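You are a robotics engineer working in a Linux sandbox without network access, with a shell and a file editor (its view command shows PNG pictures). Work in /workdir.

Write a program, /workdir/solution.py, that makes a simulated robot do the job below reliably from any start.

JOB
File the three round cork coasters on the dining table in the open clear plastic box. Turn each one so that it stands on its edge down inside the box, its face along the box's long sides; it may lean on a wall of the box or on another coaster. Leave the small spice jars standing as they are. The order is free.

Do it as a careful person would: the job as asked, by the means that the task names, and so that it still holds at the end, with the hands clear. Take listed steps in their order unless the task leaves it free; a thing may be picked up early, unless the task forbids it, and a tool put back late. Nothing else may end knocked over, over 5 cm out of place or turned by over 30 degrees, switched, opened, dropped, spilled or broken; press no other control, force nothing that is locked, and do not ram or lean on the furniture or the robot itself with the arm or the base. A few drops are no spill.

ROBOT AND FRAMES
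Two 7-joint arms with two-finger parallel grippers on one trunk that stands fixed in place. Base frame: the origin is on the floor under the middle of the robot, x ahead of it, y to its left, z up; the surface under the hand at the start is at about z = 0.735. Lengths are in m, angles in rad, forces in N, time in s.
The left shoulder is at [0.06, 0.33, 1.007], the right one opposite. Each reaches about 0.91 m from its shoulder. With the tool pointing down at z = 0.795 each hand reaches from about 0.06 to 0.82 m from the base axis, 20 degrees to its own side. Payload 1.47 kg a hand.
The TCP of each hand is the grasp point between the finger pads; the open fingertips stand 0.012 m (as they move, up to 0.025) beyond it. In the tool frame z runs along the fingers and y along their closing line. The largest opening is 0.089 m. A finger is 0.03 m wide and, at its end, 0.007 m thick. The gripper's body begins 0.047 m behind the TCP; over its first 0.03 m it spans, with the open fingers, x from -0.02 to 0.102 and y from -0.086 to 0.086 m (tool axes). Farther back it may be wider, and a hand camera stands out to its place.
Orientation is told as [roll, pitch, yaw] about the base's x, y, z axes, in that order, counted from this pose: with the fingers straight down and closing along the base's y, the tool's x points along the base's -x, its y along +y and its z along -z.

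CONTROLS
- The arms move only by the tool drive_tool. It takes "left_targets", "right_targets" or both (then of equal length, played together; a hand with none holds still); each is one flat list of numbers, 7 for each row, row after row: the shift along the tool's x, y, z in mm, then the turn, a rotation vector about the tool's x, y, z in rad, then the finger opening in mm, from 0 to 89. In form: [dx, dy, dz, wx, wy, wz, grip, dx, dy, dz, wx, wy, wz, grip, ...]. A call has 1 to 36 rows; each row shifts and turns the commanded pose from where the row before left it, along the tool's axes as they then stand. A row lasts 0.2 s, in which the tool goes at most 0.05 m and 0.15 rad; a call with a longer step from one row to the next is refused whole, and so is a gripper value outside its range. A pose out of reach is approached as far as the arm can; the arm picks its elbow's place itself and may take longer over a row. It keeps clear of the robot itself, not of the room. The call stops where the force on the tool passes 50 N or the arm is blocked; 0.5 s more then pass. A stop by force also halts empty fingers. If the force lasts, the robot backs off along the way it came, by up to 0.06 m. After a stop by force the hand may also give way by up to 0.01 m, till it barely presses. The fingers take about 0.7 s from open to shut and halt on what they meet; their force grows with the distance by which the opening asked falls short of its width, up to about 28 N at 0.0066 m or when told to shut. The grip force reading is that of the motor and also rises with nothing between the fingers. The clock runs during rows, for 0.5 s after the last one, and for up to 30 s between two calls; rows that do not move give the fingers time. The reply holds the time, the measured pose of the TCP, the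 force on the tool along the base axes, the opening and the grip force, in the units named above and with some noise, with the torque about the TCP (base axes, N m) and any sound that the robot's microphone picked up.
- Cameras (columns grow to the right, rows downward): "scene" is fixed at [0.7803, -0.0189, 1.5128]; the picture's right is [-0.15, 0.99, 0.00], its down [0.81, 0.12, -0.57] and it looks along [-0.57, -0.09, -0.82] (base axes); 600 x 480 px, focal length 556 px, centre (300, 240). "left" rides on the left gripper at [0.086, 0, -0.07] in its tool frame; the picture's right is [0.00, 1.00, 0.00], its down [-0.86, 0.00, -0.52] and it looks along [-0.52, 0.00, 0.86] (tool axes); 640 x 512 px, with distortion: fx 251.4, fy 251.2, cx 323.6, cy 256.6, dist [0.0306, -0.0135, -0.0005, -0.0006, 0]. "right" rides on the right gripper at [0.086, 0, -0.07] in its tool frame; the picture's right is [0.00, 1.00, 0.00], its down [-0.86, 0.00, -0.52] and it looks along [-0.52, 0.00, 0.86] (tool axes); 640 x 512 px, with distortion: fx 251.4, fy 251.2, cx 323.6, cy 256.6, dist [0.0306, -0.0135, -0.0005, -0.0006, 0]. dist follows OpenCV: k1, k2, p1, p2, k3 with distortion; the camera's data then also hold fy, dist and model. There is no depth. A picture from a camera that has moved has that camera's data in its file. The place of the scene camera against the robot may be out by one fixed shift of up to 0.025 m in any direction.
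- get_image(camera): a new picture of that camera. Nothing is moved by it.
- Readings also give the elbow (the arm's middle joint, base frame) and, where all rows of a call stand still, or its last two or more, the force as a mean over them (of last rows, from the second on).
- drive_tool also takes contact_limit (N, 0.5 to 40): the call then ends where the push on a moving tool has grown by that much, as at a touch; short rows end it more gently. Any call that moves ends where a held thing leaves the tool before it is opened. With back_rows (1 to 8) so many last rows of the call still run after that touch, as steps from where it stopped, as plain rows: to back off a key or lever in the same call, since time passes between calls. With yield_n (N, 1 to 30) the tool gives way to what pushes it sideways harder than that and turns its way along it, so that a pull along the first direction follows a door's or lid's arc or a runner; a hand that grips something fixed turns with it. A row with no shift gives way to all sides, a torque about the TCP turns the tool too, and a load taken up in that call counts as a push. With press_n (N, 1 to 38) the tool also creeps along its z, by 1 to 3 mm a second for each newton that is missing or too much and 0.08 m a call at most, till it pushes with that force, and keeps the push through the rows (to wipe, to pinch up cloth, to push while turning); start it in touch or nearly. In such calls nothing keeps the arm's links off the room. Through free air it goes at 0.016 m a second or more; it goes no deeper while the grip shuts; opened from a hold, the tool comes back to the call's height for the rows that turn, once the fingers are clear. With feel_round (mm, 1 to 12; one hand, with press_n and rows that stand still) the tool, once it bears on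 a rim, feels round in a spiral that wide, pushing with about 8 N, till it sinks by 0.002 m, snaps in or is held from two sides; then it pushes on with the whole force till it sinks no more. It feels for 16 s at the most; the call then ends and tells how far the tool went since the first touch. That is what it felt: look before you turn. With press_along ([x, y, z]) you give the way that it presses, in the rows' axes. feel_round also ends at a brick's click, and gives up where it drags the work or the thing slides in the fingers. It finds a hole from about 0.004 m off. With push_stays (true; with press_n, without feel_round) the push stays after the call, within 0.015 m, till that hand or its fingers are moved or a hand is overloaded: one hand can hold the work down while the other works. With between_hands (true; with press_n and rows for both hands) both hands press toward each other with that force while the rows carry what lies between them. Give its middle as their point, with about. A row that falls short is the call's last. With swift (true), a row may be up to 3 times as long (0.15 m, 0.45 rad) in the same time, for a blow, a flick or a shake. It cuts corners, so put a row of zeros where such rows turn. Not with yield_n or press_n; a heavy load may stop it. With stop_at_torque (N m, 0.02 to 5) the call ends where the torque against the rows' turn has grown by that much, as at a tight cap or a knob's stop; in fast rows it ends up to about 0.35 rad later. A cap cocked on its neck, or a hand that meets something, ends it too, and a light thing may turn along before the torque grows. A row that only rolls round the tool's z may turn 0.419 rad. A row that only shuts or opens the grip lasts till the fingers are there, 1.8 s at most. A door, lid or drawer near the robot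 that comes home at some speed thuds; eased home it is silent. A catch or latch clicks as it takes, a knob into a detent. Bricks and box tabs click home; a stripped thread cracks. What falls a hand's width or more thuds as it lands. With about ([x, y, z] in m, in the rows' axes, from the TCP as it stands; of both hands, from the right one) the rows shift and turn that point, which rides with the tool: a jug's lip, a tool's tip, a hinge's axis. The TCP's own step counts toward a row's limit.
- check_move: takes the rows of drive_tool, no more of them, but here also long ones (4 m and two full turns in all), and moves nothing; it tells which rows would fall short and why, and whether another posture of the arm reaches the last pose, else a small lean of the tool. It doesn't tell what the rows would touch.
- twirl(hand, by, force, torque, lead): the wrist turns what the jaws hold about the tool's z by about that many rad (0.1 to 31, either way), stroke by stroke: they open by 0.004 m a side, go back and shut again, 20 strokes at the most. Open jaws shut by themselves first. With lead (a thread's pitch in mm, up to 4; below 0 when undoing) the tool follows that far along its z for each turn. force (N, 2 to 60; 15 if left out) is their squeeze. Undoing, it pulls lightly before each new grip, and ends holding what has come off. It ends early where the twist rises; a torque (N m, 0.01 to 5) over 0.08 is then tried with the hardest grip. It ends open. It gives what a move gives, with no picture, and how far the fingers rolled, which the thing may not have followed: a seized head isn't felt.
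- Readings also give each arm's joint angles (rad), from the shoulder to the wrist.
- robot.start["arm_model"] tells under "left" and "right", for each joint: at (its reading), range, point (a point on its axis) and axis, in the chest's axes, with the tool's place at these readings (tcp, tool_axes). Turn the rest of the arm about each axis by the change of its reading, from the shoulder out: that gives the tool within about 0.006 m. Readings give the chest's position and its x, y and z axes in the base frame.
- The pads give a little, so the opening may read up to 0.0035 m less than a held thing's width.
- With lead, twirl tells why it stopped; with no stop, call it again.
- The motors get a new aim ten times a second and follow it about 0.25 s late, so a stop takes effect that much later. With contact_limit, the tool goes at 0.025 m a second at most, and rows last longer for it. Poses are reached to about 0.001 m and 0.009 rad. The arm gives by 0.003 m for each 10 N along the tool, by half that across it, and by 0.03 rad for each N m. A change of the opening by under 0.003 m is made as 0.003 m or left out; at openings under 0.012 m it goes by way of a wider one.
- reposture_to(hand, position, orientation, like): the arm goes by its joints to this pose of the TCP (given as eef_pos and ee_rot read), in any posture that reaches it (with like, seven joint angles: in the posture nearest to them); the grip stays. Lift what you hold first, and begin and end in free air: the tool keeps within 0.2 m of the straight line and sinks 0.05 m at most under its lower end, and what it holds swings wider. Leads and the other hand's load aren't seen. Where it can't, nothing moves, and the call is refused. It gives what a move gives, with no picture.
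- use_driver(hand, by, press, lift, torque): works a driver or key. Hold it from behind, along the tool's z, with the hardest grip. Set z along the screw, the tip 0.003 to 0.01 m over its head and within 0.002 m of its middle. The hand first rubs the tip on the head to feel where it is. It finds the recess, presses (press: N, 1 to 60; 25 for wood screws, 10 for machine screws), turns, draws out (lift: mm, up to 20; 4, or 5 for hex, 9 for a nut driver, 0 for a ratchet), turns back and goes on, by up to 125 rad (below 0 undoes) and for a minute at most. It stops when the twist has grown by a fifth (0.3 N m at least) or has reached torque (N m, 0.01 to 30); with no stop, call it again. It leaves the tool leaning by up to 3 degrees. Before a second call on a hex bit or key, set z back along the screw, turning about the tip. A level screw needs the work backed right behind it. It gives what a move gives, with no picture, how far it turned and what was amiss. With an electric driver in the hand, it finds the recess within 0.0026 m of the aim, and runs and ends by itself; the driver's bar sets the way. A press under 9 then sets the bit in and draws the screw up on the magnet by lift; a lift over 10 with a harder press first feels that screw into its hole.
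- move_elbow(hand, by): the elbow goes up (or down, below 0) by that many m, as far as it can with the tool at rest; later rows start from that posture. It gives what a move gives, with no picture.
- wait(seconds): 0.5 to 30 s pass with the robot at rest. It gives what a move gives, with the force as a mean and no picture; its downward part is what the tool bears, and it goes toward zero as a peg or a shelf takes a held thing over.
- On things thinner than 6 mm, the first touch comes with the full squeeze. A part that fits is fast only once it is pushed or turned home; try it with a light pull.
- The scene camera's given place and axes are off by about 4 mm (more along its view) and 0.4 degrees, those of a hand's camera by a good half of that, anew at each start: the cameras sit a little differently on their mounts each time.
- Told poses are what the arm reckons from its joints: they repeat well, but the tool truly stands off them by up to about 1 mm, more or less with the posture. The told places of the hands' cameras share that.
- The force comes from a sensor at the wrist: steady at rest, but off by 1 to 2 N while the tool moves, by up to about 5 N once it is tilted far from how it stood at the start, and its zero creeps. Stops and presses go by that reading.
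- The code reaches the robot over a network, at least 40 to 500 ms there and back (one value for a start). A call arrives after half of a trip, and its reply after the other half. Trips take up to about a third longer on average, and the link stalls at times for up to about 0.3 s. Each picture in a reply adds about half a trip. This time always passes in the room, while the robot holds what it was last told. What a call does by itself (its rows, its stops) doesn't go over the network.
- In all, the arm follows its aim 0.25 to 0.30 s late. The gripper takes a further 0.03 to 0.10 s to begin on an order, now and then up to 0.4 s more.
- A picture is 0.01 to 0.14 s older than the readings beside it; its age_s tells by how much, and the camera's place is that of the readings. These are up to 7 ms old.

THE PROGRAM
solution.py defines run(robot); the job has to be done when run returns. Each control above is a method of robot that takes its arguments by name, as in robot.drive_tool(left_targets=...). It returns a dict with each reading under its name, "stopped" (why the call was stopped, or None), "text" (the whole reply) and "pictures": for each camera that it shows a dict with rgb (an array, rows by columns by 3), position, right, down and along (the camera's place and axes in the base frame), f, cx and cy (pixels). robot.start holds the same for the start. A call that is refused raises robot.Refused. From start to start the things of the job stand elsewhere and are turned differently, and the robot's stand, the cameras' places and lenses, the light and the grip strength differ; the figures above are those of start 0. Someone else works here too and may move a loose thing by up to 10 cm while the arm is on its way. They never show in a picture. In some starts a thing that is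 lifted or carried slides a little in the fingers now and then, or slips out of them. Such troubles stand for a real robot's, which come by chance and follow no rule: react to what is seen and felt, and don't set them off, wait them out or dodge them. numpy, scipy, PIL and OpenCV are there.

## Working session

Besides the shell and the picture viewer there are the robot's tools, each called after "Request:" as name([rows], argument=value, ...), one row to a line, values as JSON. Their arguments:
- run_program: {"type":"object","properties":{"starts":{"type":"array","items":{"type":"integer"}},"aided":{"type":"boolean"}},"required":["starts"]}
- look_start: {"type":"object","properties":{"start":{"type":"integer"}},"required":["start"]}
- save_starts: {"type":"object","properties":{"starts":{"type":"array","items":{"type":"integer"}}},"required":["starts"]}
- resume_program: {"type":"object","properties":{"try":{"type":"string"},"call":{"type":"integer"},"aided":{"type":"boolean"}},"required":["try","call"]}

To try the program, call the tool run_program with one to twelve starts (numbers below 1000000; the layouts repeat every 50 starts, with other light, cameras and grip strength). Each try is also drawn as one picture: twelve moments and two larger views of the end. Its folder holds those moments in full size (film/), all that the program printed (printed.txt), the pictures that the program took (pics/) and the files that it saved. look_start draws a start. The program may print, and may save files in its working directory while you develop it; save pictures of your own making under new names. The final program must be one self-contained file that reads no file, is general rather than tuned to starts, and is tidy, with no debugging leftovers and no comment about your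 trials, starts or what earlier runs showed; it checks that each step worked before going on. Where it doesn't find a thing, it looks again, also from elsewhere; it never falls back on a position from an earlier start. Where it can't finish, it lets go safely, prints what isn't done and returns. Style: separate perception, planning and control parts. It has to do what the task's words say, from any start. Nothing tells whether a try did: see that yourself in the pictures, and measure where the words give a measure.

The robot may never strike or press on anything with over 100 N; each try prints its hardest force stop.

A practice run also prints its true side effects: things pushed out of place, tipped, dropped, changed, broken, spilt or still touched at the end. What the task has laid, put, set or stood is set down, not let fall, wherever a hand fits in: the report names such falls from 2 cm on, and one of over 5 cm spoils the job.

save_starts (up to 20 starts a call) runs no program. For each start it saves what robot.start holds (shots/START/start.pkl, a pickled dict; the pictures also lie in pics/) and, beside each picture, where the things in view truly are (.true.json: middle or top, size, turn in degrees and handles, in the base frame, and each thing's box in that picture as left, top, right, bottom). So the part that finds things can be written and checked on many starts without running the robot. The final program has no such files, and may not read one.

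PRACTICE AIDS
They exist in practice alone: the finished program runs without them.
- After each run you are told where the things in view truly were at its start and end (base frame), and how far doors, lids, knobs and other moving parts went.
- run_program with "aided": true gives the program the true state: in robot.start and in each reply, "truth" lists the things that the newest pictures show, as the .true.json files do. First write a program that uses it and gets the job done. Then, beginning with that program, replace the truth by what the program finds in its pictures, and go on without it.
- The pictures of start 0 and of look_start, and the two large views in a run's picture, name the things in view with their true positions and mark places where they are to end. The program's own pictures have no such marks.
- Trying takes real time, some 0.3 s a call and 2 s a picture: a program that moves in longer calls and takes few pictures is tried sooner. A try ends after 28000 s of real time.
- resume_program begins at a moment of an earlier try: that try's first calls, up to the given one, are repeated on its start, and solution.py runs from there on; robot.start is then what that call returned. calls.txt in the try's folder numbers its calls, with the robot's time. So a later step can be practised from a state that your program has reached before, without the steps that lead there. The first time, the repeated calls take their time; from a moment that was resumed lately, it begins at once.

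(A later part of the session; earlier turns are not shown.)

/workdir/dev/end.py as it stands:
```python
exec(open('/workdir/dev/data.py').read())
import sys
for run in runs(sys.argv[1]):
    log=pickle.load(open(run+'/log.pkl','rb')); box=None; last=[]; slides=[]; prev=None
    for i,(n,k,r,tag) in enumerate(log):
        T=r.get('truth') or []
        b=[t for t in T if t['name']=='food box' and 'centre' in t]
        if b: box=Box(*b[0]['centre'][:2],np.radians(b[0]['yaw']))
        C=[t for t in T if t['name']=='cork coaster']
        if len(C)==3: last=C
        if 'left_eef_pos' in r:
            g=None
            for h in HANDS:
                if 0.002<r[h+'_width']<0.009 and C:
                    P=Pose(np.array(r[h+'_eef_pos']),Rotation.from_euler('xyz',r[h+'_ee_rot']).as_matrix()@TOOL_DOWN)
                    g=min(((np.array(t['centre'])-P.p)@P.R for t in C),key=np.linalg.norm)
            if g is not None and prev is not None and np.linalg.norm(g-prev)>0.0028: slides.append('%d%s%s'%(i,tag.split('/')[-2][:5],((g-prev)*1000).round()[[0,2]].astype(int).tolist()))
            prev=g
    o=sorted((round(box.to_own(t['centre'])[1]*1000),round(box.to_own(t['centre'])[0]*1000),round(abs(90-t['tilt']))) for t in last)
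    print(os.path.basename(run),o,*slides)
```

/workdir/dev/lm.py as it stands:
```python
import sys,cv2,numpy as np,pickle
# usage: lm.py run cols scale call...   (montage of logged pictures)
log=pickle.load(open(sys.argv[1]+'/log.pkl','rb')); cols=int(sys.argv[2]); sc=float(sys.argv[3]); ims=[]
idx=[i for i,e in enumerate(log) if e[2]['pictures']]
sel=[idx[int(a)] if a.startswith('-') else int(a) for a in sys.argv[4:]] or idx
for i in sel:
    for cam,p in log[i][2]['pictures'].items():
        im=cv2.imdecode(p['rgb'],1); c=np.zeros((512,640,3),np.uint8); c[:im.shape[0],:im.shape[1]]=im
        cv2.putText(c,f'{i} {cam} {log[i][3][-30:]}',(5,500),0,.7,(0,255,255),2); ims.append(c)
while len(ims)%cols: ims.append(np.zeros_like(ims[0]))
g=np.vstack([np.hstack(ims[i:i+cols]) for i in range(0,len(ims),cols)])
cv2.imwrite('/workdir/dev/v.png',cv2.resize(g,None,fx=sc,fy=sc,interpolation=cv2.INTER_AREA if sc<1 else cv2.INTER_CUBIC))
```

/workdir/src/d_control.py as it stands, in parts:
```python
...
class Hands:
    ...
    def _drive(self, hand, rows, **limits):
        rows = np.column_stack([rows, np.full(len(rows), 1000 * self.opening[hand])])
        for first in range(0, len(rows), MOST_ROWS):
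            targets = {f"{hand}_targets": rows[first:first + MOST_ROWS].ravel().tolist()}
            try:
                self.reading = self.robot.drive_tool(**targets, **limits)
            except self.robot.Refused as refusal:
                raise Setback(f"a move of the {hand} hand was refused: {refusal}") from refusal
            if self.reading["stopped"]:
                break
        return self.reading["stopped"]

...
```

Request:
run_program(starts=[27,28,29,31,32,33], aided=true)

```text
start 27: the program ran to its end; ended at 258 s after 119 calls; force stops 0; side effects: none; picture: runs/020_start27/film.png
truly, at the start (base frame, m): cork coaster middle [0.42, 0.05, 0.834], turned 90.0 degrees; food box top [0.624, 0.165, 0.739], turned -105.0 degrees; cork coaster middle [0.5, 0.23, 0.834], turned 90.0 degrees; cork coaster middle [0.5, -0.15, 0.834], turned 90.0 degrees; spice jar middle [0.42, 0.05, 0.781], turned 90.0 degrees; spice jar middle [0.5, -0.15, 0.781], turned 90.0 degrees; spice jar middle [0.5, 0.23, 0.781], turned 90.0 degrees; food box middle [0.624, 0.165, 0.765], turned -105.0 degrees
truly, at the end (base frame, m): cork coaster middle [0.42, 0.05, 0.834], turned 90.0 degrees; food box top [0.624, 0.167, 0.739], turned -104.0 degrees; cork coaster middle [0.628, 0.19, 0.773], turned 137.0 degrees; cork coaster middle [0.616, 0.176, 0.773], turned -27.0 degrees; lid middle [0.5, 0.23, 0.823], turned 90.0 degrees; spice jar middle [0.5, 0.23, 0.781], turned 90.0 degrees; autumn mug middle [0.638, -0.439, 0.788], turned -130.0 degrees; lid middle [0.5, -0.15, 0.823], turned 90.0 degrees; oilcloth clip middle [0.282, -0.53, 0.723], turned 90.0 degrees; spice jar middle [0.5, -0.15, 0.781], turned 90.0 degrees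; food box middle [0.624, 0.167, 0.765], turned -104.0 degrees
Setback: the left hand was stopped: the held thing left the tool.
Setback: no hand has a way to a slumped coaster.
Setback: no hand has a way to a slumped coaster.
Setback: no hand has a way to a slumped coaster.
Setback: no hand has a way to a slumped coaster.
Setback: no hand has a way to a slumped coaster.
Setback: no hand has a way to a slumped coaster.
Setback: no hand has a way to a slumped coaster.
Not done: only 0 of 3 coasters are seen to stand upright in the box.
r:l7 DROP0.96 seen [46, 43] t 257.3

start 28: the program ran to its end; ended at 193 s after 100 calls; force stops 0; side effects: none; picture: runs/020_start28/film.png
truly, at the start (base frame, m): cork coaster middle [0.37, 0.0, 0.834], turned 90.0 degrees; food box top [0.532, 0.013, 0.739], turned 60.0 degrees; cork coaster middle [0.45, 0.18, 0.834], turned 90.0 degrees; cork coaster middle [0.45, -0.2, 0.834], turned 90.0 degrees; spice jar middle [0.45, -0.2, 0.781], turned 90.0 degrees; spice jar middle [0.45, 0.18, 0.781], turned 90.0 degrees; spice jar middle [0.37, 0.0, 0.781], turned 90.0 degrees; food box middle [0.532, 0.013, 0.765], turned 60.0 degrees; autumn mug middle [0.588, -0.489, 0.788], turned -130.0 degrees
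truly, at the end (base frame, m): cork coaster middle [0.37, 0.0, 0.834], turned 90.0 degrees; food box top [0.532, 0.013, 0.739], turned 60.0 degrees; cork coaster middle [0.45, 0.18, 0.834], turned 90.0 degrees; cork coaster middle [0.523, -0.008, 0.77], turned 153.0 degrees; lid middle [0.45, -0.2, 0.823], turned 90.0 degrees; autumn mug middle [0.588, -0.489, 0.788], turned -130.0 degrees; spice jar middle [0.45, -0.2, 0.781], turned 90.0 degrees; spice jar middle [0.45, 0.18, 0.781], turned 90.0 degrees; plastic tub middle [0.445, -0.71, 0.805], turned 90.0 degrees; oilcloth clip middle [0.232, -0.58, 0.723], turned 90.0 degrees
Setback: the right hand was stopped: the held thing left the tool.
Setback: no hand has a way to a slumped coaster.
Setback: no hand has a way to a slumped coaster.
Setback: no hand has a way to a slumped coaster.
Setback: no hand has a way to a slumped coaster.
Setback: no hand has a way to a slumped coaster.
Setback: no hand has a way to a slumped coaster.
Setback: no hand has a way to a slumped coaster.
Not done: only 0 of 3 coasters are seen to stand upright in the box.
DROP0.71 seen [49] t 192.6

start 29: the program ran to its end; ended at 268 s after 120 calls; force stops 0; side effects: none; picture: runs/020_start29/film.png
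truly, at the start (base frame, m): cork coaster middle [0.42, -0.05, 0.834], turned 90.0 degrees; food box top [0.598, -0.023, 0.739], turned -4.0 degrees; cork coaster middle [0.5, 0.13, 0.834], turned 90.0 degrees; cork coaster middle [0.5, -0.25, 0.834], turned 90.0 degrees; spice jar middle [0.5, 0.13, 0.781], turned 90.0 degrees; spice jar middle [0.5, -0.25, 0.781], turned 90.0 degrees; spice jar middle [0.42, -0.05, 0.781], turned 90.0 degrees; food box middle [0.598, -0.023, 0.765], turned -4.0 degrees
truly, at the end (base frame, m): cork coaster middle [0.582, -0.023, 0.773], turned 166.0 degrees; food box top [0.597, -0.023, 0.739], turned -4.0 degrees; cork coaster middle [0.5, 0.13, 0.834], turned 90.0 degrees; cork coaster middle [0.597, -0.032, 0.772], turned 46.0 degrees; lid middle [0.5, -0.25, 0.823], turned 90.0 degrees; spice jar middle [0.5, -0.25, 0.781], turned 90.0 degrees; autumn mug middle [0.638, -0.539, 0.788], turned -130.0 degrees; spice jar middle [0.5, 0.13, 0.781], turned 90.0 degrees; oilcloth clip middle [0.282, -0.63, 0.723], turned 90.0 degrees; plastic tub middle [0.495, -0.76, 0.805], turned 90.0 degrees; lid middle [0.42, -0.05, 0.823], turned 90.0 degrees
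Setback: the right hand was stopped: the held thing left the tool.
Setback: no hand has a way to a slumped coaster.
Setback: no hand has a way to a slumped coaster.
Setback: no hand has a way to a slumped coaster.
Setback: no hand has a way to a slumped coaster.
Setback: no hand has a way to a slumped coaster.
Setback: no hand has a way to a slumped coaster.
Setback: no hand has a way to a slumped coaster.
Not done: only 0 of 3 coasters are seen to stand upright in the box.
r:l7 DROP0.55 seen [45, 45] t 267.9

start 31: the program ran to its end; ended at 509 s after 186 calls; force stops 0; side effects: none; picture: runs/020_start31/film.png
truly, at the start (base frame, m): cork coaster middle [0.37, 0.0, 0.834], turned 90.0 degrees; food box top [0.615, 0.119, 0.739], turned -152.0 degrees; cork coaster middle [0.45, 0.18, 0.834], turned 90.0 degrees; cork coaster middle [0.45, -0.2, 0.834], turned 90.0 degrees; spice jar middle [0.45, 0.18, 0.781], turned 90.0 degrees; spice jar middle [0.45, -0.2, 0.781], turned 90.0 degrees; food box middle [0.615, 0.119, 0.765], turned -152.0 degrees; spice jar middle [0.37, 0.0, 0.781], turned 90.0 degrees; autumn mug middle [0.588, -0.489, 0.788], turned -130.0 degrees
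truly, at the end (base frame, m): cork coaster middle [0.62, 0.086, 0.785], turned 39.0 degrees; food box top [0.616, 0.12, 0.739], turned -151.0 degrees; cork coaster middle [0.61, 0.154, 0.785], turned -168.0 degrees; cork coaster middle [0.642, 0.105, 0.786], turned 36.0 degrees; lid middle [0.45, -0.2, 0.823], turned 90.0 degrees; autumn mug middle [0.588, -0.489, 0.788], turned -130.0 degrees; lid middle [0.45, 0.18, 0.823], turned 90.0 degrees; spice jar middle [0.45, -0.2, 0.781], turned 90.0 degrees; spice jar middle [0.45, 0.18, 0.781], turned 90.0 degrees; plastic tub middle [0.445, -0.71, 0.805], turned 90.0 degrees; oilcloth clip middle [0.232, -0.58, 0.723], turned 90.0 degrees
Setback: the right hand was stopped: the held thing left the tool.
Setback: the right hand was stopped: stopped in row 8 (right hand): the held thing left the tool; the commanded pose is now the measured one.
Setback: the right hand was stopped: stopped in row 9 (right hand): the held thing left the tool; the commanded pose is now the measured one.
Setback: the right hand was stopped: stopped in row 2 (right hand): the held thing left the tool; the commanded pose is now the measured one.
Setback: the right hand was stopped: stopped in row 6 (right hand): the held thing left the tool; the commanded pose is now the measured one.
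All coasters stand in the box.
DROP0.24 r:l7 l:l7 salvage lay_held l:l5 seen [6, 7, 5] t 508.2

start 32: the program ran to its end; ended at 315 s after 127 calls; force stops 0; side effects: none; picture: runs/020_start32/film.png
truly, at the start (base frame, m): cork coaster middle [0.37, 0.0, 0.834], turned 90.0 degrees; food box top [0.736, 0.136, 0.739], turned 21.0 degrees; cork coaster middle [0.45, 0.18, 0.834], turned 90.0 degrees; cork coaster middle [0.45, -0.2, 0.834], turned 90.0 degrees; spice jar middle [0.45, 0.18, 0.781], turned 90.0 degrees; spice jar middle [0.45, -0.2, 0.781], turned 90.0 degrees; food box middle [0.736, 0.136, 0.765], turned 21.0 degrees; autumn mug middle [0.588, -0.489, 0.788], turned -130.0 degrees; spice jar middle [0.37, 0.0, 0.781], turned 90.0 degrees; round trivet middle [0.772, -0.139, 0.739], turned 90.0 degrees; paper towel stand middle [0.848, -0.415, 0.887], turned 130.0 degrees
truly, at the end (base frame, m): cork coaster middle [0.734, 0.172, 0.785], turned 11.0 degrees; food box top [0.736, 0.137, 0.739], turned 20.0 degrees; cork coaster middle [0.71, 0.155, 0.785], turned -163.0 degrees; cork coaster middle [0.741, 0.104, 0.785], turned 29.0 degrees; lid middle [0.45, -0.2, 0.823], turned 90.0 degrees; autumn mug middle [0.588, -0.489, 0.788], turned -130.0 degrees; lid middle [0.45, 0.18, 0.823], turned 90.0 degrees; spice jar middle [0.45, -0.2, 0.781], turned 90.0 degrees; spice jar middle [0.45, 0.18, 0.781], turned 90.0 degrees; plastic tub middle [0.445, -0.71, 0.805], turned 90.0 degrees; oilcloth clip middle [0.232, -0.58, 0.723], turned 90.0 degrees
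Setback: a coaster does not show in the box.
Setback: the left hand was stopped: the held thing left the tool.
All coasters stand in the box.
r:l7 r:l0 DROP0.45 salvage lay_held l:l5 seen [6, 8, 8] t 314.8

start 33: the program ran to its end; ended at 263 s after 119 calls; force stops 0; side effects: none; picture: runs/020_start33/film.png
truly, at the start (base frame, m): cork coaster middle [0.37, 0.0, 0.834], turned 90.0 degrees; food box top [0.611, 0.103, 0.739], turned 113.0 degrees; cork coaster middle [0.45, 0.18, 0.834], turned 90.0 degrees; cork coaster middle [0.45, -0.2, 0.834], turned 90.0 degrees; spice jar middle [0.45, -0.2, 0.781], turned 90.0 degrees; spice jar middle [0.37, 0.0, 0.781], turned 90.0 degrees; spice jar middle [0.45, 0.18, 0.781], turned 90.0 degrees; food box middle [0.611, 0.103, 0.765], turned 113.0 degrees; round trivet middle [0.772, -0.139, 0.739], turned 90.0 degrees; autumn mug middle [0.588, -0.489, 0.788], turned -130.0 degrees
truly, at the end (base frame, m): cork coaster middle [0.37, 0.0, 0.834], turned 90.0 degrees; food box top [0.611, 0.104, 0.739], turned 113.0 degrees; cork coaster middle [0.622, 0.101, 0.772], turned 11.0 degrees; cork coaster middle [0.577, 0.096, 0.785], turned -28.0 degrees; lid middle [0.45, -0.2, 0.823], turned 90.0 degrees; autumn mug middle [0.588, -0.489, 0.788], turned -130.0 degrees; lid middle [0.45, 0.18, 0.823], turned 90.0 degrees; spice jar middle [0.45, -0.2, 0.781], turned 90.0 degrees; spice jar middle [0.45, 0.18, 0.781], turned 90.0 degrees; plastic tub middle [0.445, -0.71, 0.805], turned 90.0 degrees; oilcloth clip middle [0.232, -0.58, 0.723], turned 90.0 degrees
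Setback: the left hand was stopped: the held thing left the tool.
Setback: no hand has a way to a slumped coaster.
Setback: no hand has a way to a slumped coaster.
Setback: no hand has a way to a slumped coaster.
Setback: no hand has a way to a slumped coaster.
Setback: no hand has a way to a slumped coaster.
Setback: no hand has a way to a slumped coaster.
Setback: no hand has a way to a slumped coaster.
Not done: only 1 of 3 coasters are seen to stand upright in the box.
r:l7 DROP0.96 seen [45, 7] t 262.9
```

```bash
cd /workdir; grep -E "salvage/(take|move/follow)|lay_held" runs/020_start31/trace.txt | sed -E 's/\[[-0-9., ]{40,}\] F/F/; s/drive_tool //; s/\/faulty//; s/stopped in row.*(as the tool got|measured one)//' | cut -c1-130 | grep -v "0.76[0-9]*\] F.*0.088"; python dev/end.py '020*' | cut -c1-200; grep -E -B1 "^# (check|slot)" runs/020_start32/trace.txt | grep -v "^--" | cut -c1-220 | head -14; python dev/lm.py runs/020_start32 3 0.7 $(grep -E "get_image.*check_box" runs/020_start32/trace.txt | awk '{print $1}' | head -3)
```

```text
73 salvage/move/follow right t 197.4  [0.5087, -0.0414, 0.7495] F [-0.1, -0.7, 0.4] w 0.0888 
74 salvage/take/set_opening right t 199.0  [0.5086, -0.0415, 0.7496] F [-0.3, -1.1, 1.4] w 0.084 
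75 salvage/move/follow right t 201.3 STOP  [0.5086, -0.0424, 0.7888] F [0.1, -0.3, 0.8] w 0.0748 
94 salvage/move/follow right t 252.8  [0.4888, -0.035, 0.7493] F [0.6, -0.7, 0.8] w 0.0888 
95 salvage/take/set_opening right t 254.3  [0.4889, -0.035, 0.7495] F [0.4, -0.7, 1.5] w 0.0852 
96 salvage/move/follow right t 256.9 STOP  [0.4883, -0.0346, 0.8044] F [-0.2, -0.7, 0.2] w 0.0748 
115 salvage/move/follow right t 307.2  [0.4921, -0.0338, 0.7493] F [0.2, -0.7, 0.4] w 0.0888 
116 salvage/take/set_opening right t 308.8  [0.4922, -0.0338, 0.7496] F [-0.2, -0.8, 1.6] w 0.0848 
117 salvage/move/follow right t 309.9 STOP  [0.4918, -0.0345, 0.7551] F [0.4, -0.5, 0.2] w 0.0748 
136 salvage/move/follow right t 364.8  [0.4776, -0.0269, 0.7495] F [0.5, -0.6, 0.8] w 0.0888 
137 salvage/take/set_opening right t 366.9  [0.478, -0.0263, 0.7509] F [0.6, -0.4, 4.3] w 0.08 
138 salvage/move/follow right t 369.0 STOP  [0.4769, -0.0264, 0.7779] F [0.4, -0.7, 0.4] w 0.0736 
157 salvage/move/follow right t 421.2  [0.474, -0.0236, 0.7499] F [0.3, -0.8, 0.7] w 0.0884 
158 salvage/take/set_opening right t 423.4  [0.4738, -0.0237, 0.7504] F [0.2, -1.3, 3.3] w 0.0824 
159 salvage/move/follow right t 429.4  [0.4723, -0.0258, 0.9449] F [0.7, -0.6, 0.5] w 0.0824 
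160 g/lay_held/follow right t 431.4  [0.4025, -0.0069, 0.9576] F [0.8, -0.6, 0.1] w 0.0824 
161 lay_held/move/follow right t 434.8  [0.4038, -0.0069, 0.8653] F [0.4, -0.5, 0.6] w 0.082 
162 g/lay_held/feel_for right t 438.0 STOP  [0.4022, -0.006, 0.8465] F [0.7, -0.8, 0.6] w 0.082 
163 g/lay_held/set_opening right t 439.6  [0.4022, -0.006, 0.8465] F [0.6, -0.8, 0.5] w 0.0888 
164 lay_held/move/follow right t 443.6  [0.4021, -0.0065, 0.9585] F [0.1, -0.6, 0.5] w 0.0888 
165 reposture_to g/lay_held/park/go_to/reposture right t 445.5  [0.4188, -0.4219, 1.0603] F [0.2, -0.4, 0.5] w 0.0888 
020_start27 [(-170, 163, 90), (-10, -7, 46), (-2, -23, 46)]
020_start28 [(-3, -23, 50), (134, -92, 90), (155, 104, 90)]
020_start29 [(-9, 1, 47), (-1, -15, 47), (146, -107, 90)]
020_start31 [(-33, -11, 8), (26, -15, 7), (32, 13, 7)] 56follo[2, 5] 61follo[0, 5]
020_start32 [(-33, -7, 9), (26, -18, 8), (34, 10, 8)]
020_start33 [(-9, -7, 46), (34, 6, 7), (262, -2, 90)]
23 drive_tool let_go/move/follow/faulty right t 66.9  [0.7079, 0.0841, 0.8599] [0.524, 0.885, 0.061, 1.199, -0.019, 0.627, 0.225] F [-0.2, 1.1, -0.6] w 0.0128 
# slot (-1, -0.011, np.float64(0.028001280028534435)) [  7. -24.]
      true [('cork', [0.37, 0.0, 0.834], 90.0, 0), ('cork', [0.45, 0.18, 0.834], 90.0, 0), ('cork', [0.742, 0.103, 0.785], 30.0, 99), ('food', [0.736, 0.136, 0.765], 21.0, 0)]
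# check box err 1 4 0.3 [[-1.0, 0.146, -0.006, 0.035, -0.004]]
44 drive_tool let_go/move/follow/faulty right t 117.0  [0.7041, 0.1722, 0.8703] [0.888, 1.037, -0.344, 1.04, 0.086, 0.503, 0.377] F [0.2, 1.1, -1.0] w 0.02 
# slot (1, 0.011, np.float64(0.028001280028534435)) [  0. -36.]
      true [('cork', [0.45, 0.18, 0.834], 90.0, 0), ('cork', [0.734, 0.172, 0.785], 11.0, 81), ('cork', [0.741, 0.104, 0.785], 29.0, 99), ('food', [0.736, 0.137, 0.765], 20.0, 0)]
# check box err -0 5 0.5 []
      true [('cork', [0.45, 0.18, 0.834], 90.0, 0), ('cork', [0.734, 0.172, 0.785], 11.0, 81), ('cork', [0.741, 0.104, 0.785], 29.0, 99), ('food', [0.736, 0.137, 0.765], 20.0, 0)]
# check box err 2 1 0.6 [[-1.0, 0.14, -0.007, 0.036, 0.0], [1.0, 0.119, 0.011, 0.035, -0.018]]
      true [('cork', [0.587, 0.215, 0.738], 70.0, 0), ('cork', [0.734, 0.172, 0.785], 11.0, 81), ('cork', [0.741, 0.104, 0.785], 29.0, 99), ('food', [0.736, 0.137, 0.765], 20.0, 0)]
# check box err 1 1 0.5 [[-1.0, 0.143, -0.007, 0.036, 0.004], [1.0, 0.122, 0.011, 0.035, -0.015]]
      true [('cork', [0.587, 0.215, 0.738], 70.0, 0), ('cork', [0.734, 0.172, 0.785], 11.0, 81), ('cork', [0.741, 0.104, 0.785], 29.0, 99), ('food', [0.736, 0.137, 0.765], 20.0, 0)]
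# check box err 1 1 0.5 [[-1.0, 0.14, -0.006, 0.036, 0.003], [1.0, 0.119, 0.01, 0.035, -0.016]]
```

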